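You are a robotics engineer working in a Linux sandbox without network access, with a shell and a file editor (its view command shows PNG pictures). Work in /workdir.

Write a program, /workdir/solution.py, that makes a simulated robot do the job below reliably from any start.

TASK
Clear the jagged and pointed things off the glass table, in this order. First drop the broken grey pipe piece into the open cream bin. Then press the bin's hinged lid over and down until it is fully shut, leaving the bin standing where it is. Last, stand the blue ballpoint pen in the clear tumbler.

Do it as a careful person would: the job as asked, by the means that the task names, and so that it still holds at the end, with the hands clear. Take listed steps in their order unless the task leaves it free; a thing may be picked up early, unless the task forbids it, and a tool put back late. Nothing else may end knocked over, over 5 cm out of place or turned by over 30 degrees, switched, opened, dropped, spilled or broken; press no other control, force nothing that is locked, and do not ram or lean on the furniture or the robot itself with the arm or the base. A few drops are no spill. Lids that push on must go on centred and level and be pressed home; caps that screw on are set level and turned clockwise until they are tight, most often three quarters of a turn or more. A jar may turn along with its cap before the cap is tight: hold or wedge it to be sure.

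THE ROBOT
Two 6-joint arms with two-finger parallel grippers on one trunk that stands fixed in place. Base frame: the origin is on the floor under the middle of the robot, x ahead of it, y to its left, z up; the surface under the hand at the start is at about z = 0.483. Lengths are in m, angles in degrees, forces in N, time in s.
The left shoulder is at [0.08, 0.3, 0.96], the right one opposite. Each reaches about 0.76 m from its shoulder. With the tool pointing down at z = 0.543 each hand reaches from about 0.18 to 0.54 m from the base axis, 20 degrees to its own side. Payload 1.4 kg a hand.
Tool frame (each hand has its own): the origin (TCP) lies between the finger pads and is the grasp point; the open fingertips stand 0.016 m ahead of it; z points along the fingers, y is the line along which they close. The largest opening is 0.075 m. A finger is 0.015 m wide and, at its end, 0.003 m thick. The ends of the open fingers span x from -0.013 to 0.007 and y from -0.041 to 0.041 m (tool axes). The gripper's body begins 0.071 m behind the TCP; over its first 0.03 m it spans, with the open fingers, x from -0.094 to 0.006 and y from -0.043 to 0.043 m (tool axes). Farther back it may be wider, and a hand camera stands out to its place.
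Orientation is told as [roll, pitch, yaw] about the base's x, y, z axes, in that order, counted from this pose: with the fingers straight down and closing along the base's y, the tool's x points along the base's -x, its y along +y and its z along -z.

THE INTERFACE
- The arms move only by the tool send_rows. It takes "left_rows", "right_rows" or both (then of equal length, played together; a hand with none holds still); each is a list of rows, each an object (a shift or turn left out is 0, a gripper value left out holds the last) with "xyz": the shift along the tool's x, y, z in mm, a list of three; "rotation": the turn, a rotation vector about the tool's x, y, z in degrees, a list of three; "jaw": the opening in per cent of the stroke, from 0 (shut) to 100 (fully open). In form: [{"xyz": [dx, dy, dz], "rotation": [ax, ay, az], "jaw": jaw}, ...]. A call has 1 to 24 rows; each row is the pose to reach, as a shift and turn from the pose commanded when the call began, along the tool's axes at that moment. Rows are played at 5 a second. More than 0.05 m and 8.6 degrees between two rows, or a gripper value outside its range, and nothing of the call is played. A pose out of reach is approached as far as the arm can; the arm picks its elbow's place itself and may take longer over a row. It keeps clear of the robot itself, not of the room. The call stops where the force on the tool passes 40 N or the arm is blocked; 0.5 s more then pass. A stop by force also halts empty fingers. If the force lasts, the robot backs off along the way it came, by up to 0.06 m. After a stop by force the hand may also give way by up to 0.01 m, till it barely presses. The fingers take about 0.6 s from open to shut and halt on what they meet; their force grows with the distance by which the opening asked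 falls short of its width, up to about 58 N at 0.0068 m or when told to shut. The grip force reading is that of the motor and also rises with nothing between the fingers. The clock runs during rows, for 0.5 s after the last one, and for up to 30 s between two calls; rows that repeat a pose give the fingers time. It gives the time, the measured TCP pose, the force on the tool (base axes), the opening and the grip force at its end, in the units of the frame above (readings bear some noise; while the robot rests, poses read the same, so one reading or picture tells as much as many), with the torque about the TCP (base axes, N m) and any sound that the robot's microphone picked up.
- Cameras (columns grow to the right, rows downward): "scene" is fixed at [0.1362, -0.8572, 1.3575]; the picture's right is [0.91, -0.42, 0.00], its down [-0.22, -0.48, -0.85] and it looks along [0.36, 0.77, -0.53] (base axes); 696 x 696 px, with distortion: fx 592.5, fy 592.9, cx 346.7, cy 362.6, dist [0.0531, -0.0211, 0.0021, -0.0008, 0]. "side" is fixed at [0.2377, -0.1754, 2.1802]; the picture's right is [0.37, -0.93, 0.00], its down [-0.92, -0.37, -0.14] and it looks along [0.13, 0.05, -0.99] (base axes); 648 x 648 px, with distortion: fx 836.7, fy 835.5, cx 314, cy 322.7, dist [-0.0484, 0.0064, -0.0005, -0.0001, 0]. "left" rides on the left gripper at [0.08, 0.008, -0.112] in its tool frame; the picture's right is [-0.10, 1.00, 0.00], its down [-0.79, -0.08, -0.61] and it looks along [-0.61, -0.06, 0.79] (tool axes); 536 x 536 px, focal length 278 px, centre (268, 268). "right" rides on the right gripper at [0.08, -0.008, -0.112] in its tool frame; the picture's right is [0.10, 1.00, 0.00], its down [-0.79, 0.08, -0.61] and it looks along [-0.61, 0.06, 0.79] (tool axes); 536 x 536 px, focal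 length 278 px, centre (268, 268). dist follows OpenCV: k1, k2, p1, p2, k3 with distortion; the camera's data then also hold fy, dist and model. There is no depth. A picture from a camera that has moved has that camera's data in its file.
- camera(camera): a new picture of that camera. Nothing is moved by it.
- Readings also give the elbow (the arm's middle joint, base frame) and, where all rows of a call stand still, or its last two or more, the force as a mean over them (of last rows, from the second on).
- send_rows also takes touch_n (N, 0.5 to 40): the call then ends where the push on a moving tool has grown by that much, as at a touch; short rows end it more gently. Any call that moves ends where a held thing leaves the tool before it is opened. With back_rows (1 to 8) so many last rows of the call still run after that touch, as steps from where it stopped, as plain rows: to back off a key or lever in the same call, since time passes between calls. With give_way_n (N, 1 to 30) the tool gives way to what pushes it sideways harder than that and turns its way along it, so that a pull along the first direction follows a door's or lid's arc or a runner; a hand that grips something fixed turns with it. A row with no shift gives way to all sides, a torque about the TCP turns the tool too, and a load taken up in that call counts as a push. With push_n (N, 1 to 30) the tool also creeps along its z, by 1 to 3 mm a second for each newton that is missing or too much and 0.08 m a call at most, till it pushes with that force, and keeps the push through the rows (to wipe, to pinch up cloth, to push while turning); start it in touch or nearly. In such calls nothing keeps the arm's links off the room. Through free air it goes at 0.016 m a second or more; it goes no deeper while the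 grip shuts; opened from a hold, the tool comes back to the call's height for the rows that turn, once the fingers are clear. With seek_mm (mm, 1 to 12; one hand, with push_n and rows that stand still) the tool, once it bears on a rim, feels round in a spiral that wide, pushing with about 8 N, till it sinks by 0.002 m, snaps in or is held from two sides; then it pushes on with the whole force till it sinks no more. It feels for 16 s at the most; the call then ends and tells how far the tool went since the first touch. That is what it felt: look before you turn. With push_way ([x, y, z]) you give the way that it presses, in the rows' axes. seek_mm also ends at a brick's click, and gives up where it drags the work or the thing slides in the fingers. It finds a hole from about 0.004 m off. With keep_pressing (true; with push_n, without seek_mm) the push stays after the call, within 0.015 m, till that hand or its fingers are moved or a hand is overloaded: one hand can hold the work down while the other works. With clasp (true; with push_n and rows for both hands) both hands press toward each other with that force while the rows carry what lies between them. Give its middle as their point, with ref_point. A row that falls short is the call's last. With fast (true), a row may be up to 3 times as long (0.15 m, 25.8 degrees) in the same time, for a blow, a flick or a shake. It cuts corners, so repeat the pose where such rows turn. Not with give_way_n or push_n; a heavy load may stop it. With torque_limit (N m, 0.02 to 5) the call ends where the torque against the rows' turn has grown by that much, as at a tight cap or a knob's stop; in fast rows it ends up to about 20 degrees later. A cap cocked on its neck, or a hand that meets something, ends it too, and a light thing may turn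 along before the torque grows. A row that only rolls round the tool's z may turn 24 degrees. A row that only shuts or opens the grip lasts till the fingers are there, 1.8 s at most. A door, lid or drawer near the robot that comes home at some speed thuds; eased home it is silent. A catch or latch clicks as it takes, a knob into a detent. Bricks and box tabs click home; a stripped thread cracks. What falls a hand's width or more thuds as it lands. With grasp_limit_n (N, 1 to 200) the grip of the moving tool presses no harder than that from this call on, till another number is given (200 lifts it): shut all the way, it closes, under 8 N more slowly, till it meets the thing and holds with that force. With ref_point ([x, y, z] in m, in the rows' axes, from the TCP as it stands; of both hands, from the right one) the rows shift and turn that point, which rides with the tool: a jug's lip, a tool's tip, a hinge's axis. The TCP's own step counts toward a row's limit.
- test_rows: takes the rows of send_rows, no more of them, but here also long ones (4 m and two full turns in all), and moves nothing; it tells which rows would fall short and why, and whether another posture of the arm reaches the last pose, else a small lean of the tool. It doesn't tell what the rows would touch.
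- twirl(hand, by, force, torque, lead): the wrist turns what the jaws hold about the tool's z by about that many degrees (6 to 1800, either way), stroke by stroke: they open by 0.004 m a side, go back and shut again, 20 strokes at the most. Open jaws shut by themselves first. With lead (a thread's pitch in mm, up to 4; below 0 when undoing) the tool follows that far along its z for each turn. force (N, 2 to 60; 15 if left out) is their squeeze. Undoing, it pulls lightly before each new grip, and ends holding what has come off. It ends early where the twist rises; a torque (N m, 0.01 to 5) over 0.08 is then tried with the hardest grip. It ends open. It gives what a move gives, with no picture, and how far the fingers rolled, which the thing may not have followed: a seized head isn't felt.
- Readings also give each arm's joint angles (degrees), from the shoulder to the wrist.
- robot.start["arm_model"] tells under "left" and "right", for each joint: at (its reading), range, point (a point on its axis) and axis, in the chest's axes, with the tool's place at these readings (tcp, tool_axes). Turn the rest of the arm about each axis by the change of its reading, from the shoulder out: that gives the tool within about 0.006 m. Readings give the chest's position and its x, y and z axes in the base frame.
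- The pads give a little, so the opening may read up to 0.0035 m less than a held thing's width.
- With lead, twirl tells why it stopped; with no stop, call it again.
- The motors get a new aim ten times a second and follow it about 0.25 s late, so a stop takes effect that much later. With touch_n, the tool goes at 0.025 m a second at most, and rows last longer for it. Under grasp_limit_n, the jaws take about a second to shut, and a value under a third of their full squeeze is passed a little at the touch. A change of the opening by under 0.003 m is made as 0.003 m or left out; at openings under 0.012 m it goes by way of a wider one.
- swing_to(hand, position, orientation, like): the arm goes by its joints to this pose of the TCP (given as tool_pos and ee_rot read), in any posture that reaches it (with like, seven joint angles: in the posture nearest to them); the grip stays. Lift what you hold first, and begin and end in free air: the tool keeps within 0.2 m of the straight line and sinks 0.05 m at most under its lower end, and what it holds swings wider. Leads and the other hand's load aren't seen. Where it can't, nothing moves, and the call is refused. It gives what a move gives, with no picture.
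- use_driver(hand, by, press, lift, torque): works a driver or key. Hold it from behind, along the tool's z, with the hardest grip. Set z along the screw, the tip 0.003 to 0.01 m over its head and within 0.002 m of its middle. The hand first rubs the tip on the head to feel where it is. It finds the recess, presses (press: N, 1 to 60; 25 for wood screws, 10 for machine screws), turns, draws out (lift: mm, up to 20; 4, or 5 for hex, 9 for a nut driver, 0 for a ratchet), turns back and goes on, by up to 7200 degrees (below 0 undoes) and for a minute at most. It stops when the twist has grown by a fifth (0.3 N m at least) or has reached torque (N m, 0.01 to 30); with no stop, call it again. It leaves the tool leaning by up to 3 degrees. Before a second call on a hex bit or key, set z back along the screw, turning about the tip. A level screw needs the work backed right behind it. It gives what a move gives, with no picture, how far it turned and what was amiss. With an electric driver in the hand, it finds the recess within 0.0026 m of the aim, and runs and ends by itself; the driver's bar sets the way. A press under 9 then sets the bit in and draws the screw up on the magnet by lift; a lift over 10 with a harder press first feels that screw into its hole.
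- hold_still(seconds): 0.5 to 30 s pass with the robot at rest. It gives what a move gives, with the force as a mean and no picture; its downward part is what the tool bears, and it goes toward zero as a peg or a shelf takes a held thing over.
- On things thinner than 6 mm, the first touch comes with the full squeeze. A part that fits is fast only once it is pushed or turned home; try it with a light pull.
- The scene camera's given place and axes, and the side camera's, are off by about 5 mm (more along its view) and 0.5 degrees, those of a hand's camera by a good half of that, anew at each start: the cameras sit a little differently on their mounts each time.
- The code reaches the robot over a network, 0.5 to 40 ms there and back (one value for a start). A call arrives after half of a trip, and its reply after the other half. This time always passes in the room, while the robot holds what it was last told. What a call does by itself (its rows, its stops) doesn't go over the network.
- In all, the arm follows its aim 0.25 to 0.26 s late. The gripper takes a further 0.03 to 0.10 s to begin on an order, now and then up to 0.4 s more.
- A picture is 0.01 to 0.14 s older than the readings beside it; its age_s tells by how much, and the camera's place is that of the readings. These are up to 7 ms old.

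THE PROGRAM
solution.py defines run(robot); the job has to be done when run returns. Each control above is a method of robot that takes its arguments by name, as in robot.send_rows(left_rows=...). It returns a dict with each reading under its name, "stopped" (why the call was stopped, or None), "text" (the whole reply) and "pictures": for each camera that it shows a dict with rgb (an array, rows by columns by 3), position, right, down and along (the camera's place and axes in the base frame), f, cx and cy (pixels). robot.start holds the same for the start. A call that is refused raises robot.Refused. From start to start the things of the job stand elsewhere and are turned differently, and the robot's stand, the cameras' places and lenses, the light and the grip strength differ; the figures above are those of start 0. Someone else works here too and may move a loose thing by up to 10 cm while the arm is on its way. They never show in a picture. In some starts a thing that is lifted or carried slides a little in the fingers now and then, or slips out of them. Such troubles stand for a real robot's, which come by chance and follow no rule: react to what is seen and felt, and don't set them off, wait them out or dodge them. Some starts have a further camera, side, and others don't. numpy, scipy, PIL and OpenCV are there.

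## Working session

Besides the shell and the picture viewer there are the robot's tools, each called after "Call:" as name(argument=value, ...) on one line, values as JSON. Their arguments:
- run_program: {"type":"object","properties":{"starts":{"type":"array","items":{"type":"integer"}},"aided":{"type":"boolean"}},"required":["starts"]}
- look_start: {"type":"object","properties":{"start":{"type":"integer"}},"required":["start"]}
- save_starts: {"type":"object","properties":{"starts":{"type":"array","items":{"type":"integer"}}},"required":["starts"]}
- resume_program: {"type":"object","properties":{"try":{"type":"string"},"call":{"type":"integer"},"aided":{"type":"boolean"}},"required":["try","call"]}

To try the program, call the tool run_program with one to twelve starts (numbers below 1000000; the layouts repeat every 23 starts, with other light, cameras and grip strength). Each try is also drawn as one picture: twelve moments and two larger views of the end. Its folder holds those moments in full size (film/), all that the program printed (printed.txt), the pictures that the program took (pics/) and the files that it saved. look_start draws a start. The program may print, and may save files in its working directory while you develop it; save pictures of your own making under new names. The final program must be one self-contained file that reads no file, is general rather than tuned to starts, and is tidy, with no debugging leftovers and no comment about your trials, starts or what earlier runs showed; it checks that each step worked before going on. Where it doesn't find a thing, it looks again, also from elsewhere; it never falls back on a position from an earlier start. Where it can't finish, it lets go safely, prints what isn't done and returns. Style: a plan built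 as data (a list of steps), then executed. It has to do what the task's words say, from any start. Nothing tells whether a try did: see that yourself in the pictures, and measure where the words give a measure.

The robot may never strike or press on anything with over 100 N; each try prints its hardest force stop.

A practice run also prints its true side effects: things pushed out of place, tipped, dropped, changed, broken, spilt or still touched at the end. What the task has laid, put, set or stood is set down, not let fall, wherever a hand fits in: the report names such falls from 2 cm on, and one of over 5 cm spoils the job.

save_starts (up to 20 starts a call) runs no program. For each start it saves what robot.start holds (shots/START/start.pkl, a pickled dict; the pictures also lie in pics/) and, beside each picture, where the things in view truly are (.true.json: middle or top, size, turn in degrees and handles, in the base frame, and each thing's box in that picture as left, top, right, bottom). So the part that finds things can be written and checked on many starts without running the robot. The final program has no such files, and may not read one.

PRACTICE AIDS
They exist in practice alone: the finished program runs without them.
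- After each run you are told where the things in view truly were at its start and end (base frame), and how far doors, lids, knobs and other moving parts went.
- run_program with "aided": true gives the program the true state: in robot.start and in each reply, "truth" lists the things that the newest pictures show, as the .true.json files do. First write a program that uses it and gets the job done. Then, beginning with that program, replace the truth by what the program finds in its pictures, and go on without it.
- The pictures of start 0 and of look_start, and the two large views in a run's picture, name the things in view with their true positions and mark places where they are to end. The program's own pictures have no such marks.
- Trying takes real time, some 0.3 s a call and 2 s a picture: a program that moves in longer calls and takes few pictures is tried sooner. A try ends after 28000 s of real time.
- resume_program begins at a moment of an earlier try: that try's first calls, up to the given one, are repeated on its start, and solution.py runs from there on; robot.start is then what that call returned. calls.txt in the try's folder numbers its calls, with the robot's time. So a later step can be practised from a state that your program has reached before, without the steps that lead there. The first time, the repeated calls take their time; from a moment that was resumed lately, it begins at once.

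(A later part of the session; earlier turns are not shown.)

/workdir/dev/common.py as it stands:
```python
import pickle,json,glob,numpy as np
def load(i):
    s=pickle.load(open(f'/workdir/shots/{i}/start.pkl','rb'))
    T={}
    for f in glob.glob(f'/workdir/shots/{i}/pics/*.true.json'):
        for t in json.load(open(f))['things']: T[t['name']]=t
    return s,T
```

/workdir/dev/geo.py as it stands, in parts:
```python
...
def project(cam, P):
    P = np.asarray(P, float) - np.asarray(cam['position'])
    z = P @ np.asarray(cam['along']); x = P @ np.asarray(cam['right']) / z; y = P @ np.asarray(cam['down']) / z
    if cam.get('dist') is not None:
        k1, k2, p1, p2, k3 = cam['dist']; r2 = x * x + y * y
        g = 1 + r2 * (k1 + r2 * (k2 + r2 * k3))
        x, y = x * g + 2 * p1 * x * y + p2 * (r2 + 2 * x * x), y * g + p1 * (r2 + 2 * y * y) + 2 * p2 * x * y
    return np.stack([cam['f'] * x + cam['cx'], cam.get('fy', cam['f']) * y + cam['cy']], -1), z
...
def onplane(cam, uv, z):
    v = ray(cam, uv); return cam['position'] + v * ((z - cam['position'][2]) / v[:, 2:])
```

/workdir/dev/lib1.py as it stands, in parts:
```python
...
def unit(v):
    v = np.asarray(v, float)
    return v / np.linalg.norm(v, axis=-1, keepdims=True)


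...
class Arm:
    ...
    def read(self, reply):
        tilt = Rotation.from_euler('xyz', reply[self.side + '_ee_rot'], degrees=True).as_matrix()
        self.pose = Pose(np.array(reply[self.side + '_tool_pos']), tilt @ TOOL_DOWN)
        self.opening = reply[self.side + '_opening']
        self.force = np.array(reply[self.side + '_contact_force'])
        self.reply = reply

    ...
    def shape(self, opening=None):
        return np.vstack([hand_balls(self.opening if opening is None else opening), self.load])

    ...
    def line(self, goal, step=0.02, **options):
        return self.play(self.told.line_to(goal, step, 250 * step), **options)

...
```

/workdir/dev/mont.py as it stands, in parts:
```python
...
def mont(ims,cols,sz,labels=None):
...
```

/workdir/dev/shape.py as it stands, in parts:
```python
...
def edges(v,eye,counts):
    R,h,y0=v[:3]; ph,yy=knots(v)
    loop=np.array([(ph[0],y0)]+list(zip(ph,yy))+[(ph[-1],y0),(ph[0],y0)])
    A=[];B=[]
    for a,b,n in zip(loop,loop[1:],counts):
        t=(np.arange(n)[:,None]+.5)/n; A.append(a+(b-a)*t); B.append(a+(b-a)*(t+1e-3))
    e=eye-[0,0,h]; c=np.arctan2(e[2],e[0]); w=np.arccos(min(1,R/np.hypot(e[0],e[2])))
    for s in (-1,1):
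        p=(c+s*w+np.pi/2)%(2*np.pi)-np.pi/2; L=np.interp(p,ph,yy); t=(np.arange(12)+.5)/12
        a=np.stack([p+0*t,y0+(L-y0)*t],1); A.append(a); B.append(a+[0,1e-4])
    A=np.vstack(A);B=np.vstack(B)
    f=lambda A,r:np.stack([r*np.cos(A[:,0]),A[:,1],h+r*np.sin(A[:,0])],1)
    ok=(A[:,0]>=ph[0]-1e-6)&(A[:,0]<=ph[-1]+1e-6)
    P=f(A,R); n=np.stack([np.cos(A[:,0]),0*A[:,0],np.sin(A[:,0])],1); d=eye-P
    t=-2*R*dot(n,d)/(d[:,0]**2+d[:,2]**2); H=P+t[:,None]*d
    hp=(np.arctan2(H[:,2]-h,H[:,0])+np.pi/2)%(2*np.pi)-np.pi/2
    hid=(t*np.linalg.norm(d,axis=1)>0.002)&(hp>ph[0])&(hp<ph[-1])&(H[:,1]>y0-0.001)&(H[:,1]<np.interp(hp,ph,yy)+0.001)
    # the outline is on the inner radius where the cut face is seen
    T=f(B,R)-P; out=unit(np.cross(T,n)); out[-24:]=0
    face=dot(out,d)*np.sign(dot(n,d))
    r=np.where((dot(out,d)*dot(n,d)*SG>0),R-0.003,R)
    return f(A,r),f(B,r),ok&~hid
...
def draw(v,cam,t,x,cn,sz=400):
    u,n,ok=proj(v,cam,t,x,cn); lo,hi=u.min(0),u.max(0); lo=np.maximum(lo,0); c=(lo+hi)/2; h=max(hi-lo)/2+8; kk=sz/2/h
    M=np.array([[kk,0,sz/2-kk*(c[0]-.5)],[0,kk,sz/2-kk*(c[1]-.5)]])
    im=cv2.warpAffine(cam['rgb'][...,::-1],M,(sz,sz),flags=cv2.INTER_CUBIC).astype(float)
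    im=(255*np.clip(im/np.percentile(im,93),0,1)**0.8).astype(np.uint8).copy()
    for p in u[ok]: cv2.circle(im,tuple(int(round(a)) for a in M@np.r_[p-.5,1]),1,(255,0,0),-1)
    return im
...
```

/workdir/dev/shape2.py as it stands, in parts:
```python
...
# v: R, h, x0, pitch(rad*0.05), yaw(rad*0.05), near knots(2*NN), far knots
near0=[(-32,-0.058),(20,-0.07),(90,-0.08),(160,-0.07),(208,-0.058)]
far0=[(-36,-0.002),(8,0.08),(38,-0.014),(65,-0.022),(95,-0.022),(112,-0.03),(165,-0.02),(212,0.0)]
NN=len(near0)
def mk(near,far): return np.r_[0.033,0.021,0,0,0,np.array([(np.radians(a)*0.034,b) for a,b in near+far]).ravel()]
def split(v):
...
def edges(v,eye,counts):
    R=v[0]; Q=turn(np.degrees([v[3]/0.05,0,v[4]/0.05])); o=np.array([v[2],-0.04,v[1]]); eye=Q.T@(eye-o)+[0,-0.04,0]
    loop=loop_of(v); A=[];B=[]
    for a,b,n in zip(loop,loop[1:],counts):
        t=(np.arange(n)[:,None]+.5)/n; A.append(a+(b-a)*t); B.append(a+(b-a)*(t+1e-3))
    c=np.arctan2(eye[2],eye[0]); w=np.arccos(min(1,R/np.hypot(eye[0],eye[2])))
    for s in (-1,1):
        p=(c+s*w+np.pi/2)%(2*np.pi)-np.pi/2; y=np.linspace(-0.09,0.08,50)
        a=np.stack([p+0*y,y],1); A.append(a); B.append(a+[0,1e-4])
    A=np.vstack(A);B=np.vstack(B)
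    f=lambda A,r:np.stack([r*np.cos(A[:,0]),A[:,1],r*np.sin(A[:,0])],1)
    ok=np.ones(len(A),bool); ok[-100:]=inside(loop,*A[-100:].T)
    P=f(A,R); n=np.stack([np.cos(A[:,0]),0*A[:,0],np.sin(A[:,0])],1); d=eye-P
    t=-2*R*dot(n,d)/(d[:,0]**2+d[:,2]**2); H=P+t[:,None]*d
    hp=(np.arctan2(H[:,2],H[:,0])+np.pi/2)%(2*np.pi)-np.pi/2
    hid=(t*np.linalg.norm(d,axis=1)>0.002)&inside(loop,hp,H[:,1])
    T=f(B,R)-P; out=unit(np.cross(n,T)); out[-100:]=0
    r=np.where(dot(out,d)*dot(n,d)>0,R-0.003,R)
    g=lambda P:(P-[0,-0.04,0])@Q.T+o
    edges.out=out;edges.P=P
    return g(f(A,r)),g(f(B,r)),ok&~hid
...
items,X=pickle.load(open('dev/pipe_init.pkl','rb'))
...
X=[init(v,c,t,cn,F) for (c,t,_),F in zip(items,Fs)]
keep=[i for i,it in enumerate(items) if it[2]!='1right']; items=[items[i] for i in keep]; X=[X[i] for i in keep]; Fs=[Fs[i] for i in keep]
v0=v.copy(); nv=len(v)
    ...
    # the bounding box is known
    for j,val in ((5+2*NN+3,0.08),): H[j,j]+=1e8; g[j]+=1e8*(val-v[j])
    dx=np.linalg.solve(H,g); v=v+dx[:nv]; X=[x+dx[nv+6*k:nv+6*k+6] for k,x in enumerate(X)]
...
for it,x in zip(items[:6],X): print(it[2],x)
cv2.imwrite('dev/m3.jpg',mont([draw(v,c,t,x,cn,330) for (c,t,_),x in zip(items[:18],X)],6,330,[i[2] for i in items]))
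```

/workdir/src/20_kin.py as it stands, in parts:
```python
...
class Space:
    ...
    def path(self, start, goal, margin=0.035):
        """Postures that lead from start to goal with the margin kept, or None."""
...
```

View /workdir/dev/m3.jpg

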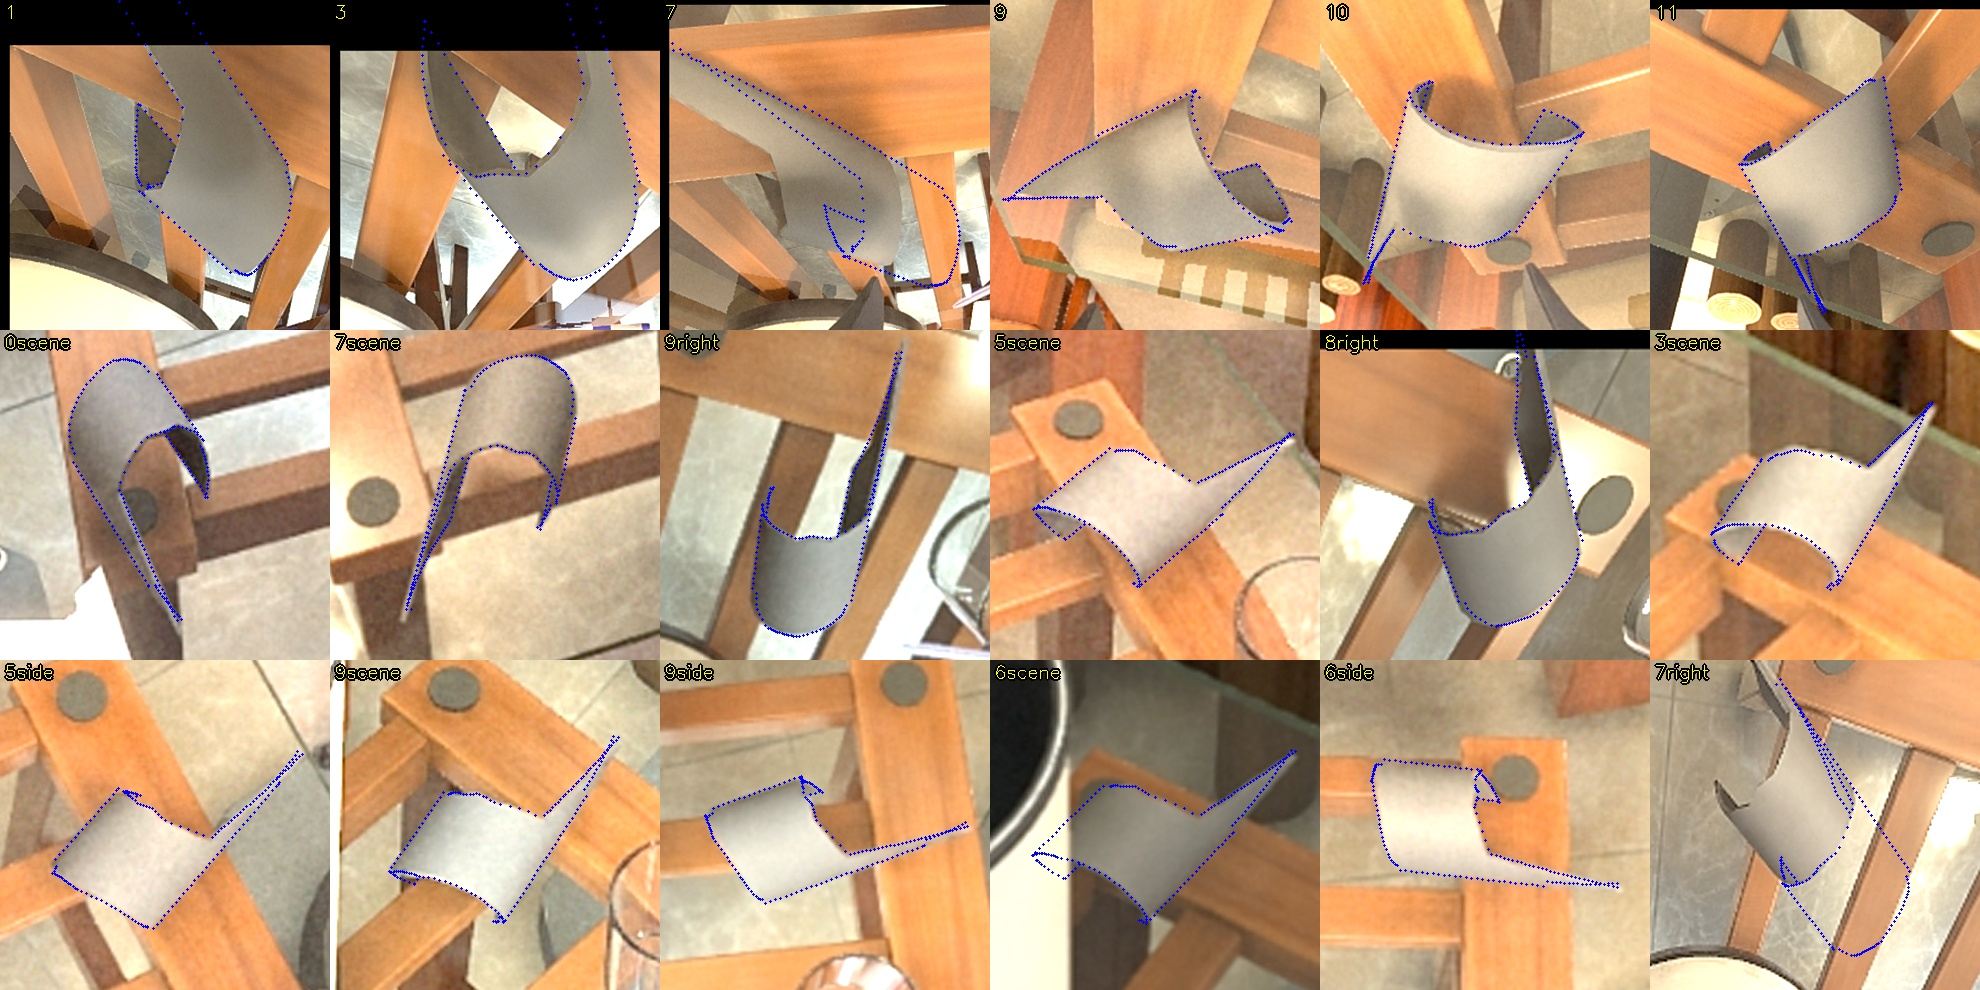

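```bash
cd /workdir; rm -f dev/m?.jpg; python3 - <<'E'
s=open('dev/shape2.py').read()
s=s.replace("out=unit(np.cross(n,T))","out=unit(np.cross(T,n))")
s=s.replace("near0=[(-32,-0.058),(20,-0.07),(90,-0.08),(160,-0.07),(208,-0.058)]","near0=[(-38,-0.054),(0,-0.060),(40,-0.069),(100,-0.0795),(150,-0.076),(185,-0.066),(218,-0.055)]")
s=s.replace("far0=[(-36,-0.002),(8,0.08),(38,-0.014),(65,-0.022),(95,-0.022),(112,-0.03),(165,-0.02),(212,0.0)]","far0=[(-37,0.005),(10,0.08),(39,-0.003),(62,-0.009),(86,-0.0145),(108,-0.013),(122,-0.0154),(150,-0.012),(177,-0.008),(218,0.004)]")
s=s.replace("np.r_[0.033,0.021","np.r_[0.034,0.021").replace("for j,val in ((5+2*NN+3,0.08),)","for j,val in ((5+2*NN+3,0.08),(0,0.034),(1,0.021),(2,0),(3,0),(4,0))")
s=s.replace("if it[2]!='1right'","if it[2] not in ('1right',7,'7right',items[17][2],items[24][2])")
s=s.replace("mont([draw(v,c,t,x,cn,330) for (c,t,_),x in zip(items[:18],X)],6,330","mont([draw(v,c,t,x,cn,330) for (c,t,_),x in zip(items[:6],X)],6,330")
open('dev/shape2.py','w').write(s)
E
time python3 dev/shape2.py
```

```text
out at bottom edge (want -z): [-0.6138  0.0101 -0.7894]
[0.83 0.8  0.81 0.82 0.81 0.8  0.77 0.77 0.8  0.81 0.8  0.77 0.79 0.77 0.63 0.79 0.74 0.78 0.76 0.78 0.78 0.71 0.78 0.77 0.79 0.76 0.78 0.8  0.8 ]
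[0.0337 0.021  0.    ] [ 0.1456 -0.0112]
[[-37.6, -47.9], [3.1, -57.6], [51.9, -68.1], [104.8, -76.1], [134.8, -75.5], [178.1, -65.7], [217.9, -51.8]] [[-35.3, 7.8], [5.3, 80.0], [36.5, -1.3], [55.9, -7.7], [91.5, -15.0], [108.2, -13.0], [124.4, -16.6], [143.3, -13.5], [173.1, -12.6], [217.4, 2.8]]
[-0.0336 -0.0761  0.0018] [0.0337 0.0786 0.0546]
1 [ 0.0035 -1.2271  3.2175 -0.0051 -0.0053 -0.0009]
3 [ 0.2671 -4.2112  3.4872 -0.001  -0.0069 -0.0045]
9 [ 2.6722 -1.056  -2.6287  0.0121  0.0091 -0.0072]
10 [ 1.3346 -1.1246 -1.8698  0.0118  0.0038 -0.0073]
11 [-1.7866 -0.5136 -2.7961  0.0078  0.0029 -0.0135]
0scene [-0.0383 -0.2777 -0.1558  0.0017 -0.0014  0.0005]
real	0m25.501s
user	0m43.560s
sys	0m0.160s
```

View /workdir/dev/m3.jpg

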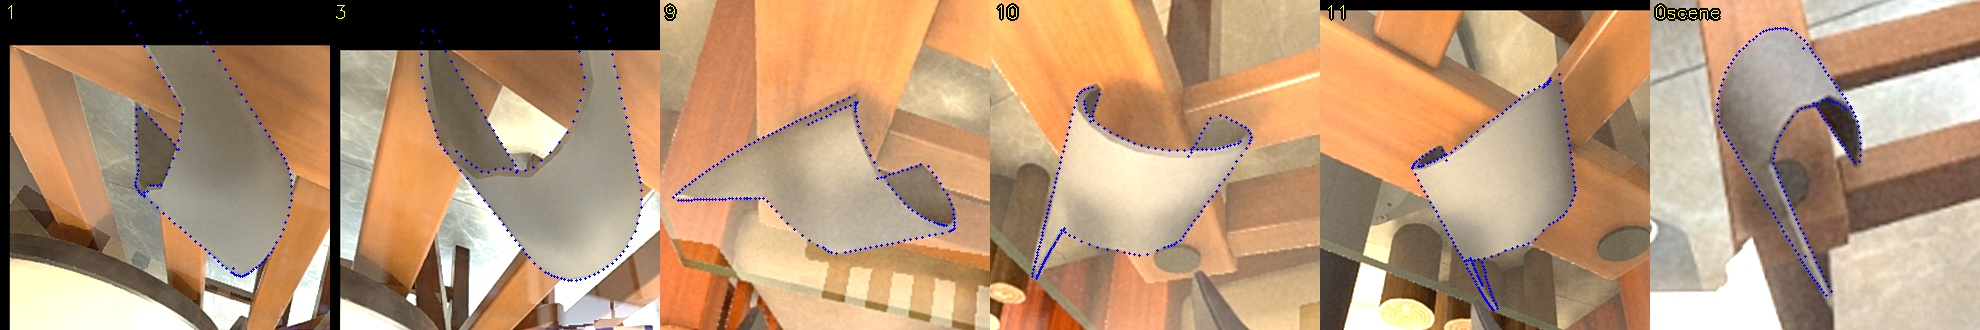

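```bash
cd /workdir; rm -f dev/m?.jpg; python3 - <<'E'
import sys; sys.path.insert(0,'/workdir/dev')
from common import *; from geo import *; from mont import mont
np.set_printoptions(precision=4,suppress=True)
log=pickle.load(open('runs/006_start8/log.pkl','rb'))
rows=[]
for k,a,b in [(12,(386,36),(136,129)),(14,(128,44),(311,191))]:
    cam=log[k][4]; A,B=onplane(cam,[a,b],0.488); L=np.linalg.norm(B-A); print(L)
    d=(B-A)/L; n=np.cross([0,0,1],d); sc=L/0.14
    s,t=np.meshgrid(np.arange(-0.01,0.15,0.00016),np.arange(-0.014,0.014,0.00016))
    u,_=project(cam,A+sc*(s[...,None]*d+t[...,None]*n)); im=cv2.remap(cam['rgb'][...,::-1],(u[...,0]-.5).astype('f'),(u[...,1]-.5).astype('f'),cv2.INTER_CUBIC)
    for x in range(0,141,10): cv2.line(im,(int((x+10)/0.16),0),(int((x+10)/0.16),15),(0,255,0))
    rows.append(im)
top=np.vstack(rows)
def crop(cam,c,h,sz,P=None,g=0.7):
    kk=sz/2/h; M=np.array([[kk,0,sz/2-kk*c[0]],[0,kk,sz/2-kk*c[1]]]); im=cv2.warpAffine(cam['rgb'][...,::-1],M,(sz,sz),flags=cv2.INTER_CUBIC)
    return (255*(im/255.)**g).astype(np.uint8)
t=[crop(log[15][4],(228,105),105,400),crop(log[16][4],(232,115),110,400),crop(log[1][4],(465,255),70,400),crop(log[4][4],(232,260),55,400)]
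s,T=load(10); s2,_=load(7)
b=[crop(s['pictures']['scene'],(230,430),190,400,g=.5),crop(s['pictures']['scene'],(140,300),140,400,g=.5),crop(s2['pictures']['scene'],(420,330),230,400,g=.5),crop(load(7)[0]['pictures']['side'],(240,330),110,400,g=.6)]
top=np.hstack([top,np.zeros((top.shape[0],1600-top.shape[1],3),np.uint8)])
cv2.imwrite('dev/m3.jpg',np.vstack([top,np.hstack(t),np.hstack(b)]))
E
```

```text
0.16275320548410926
0.1612546557939556
```

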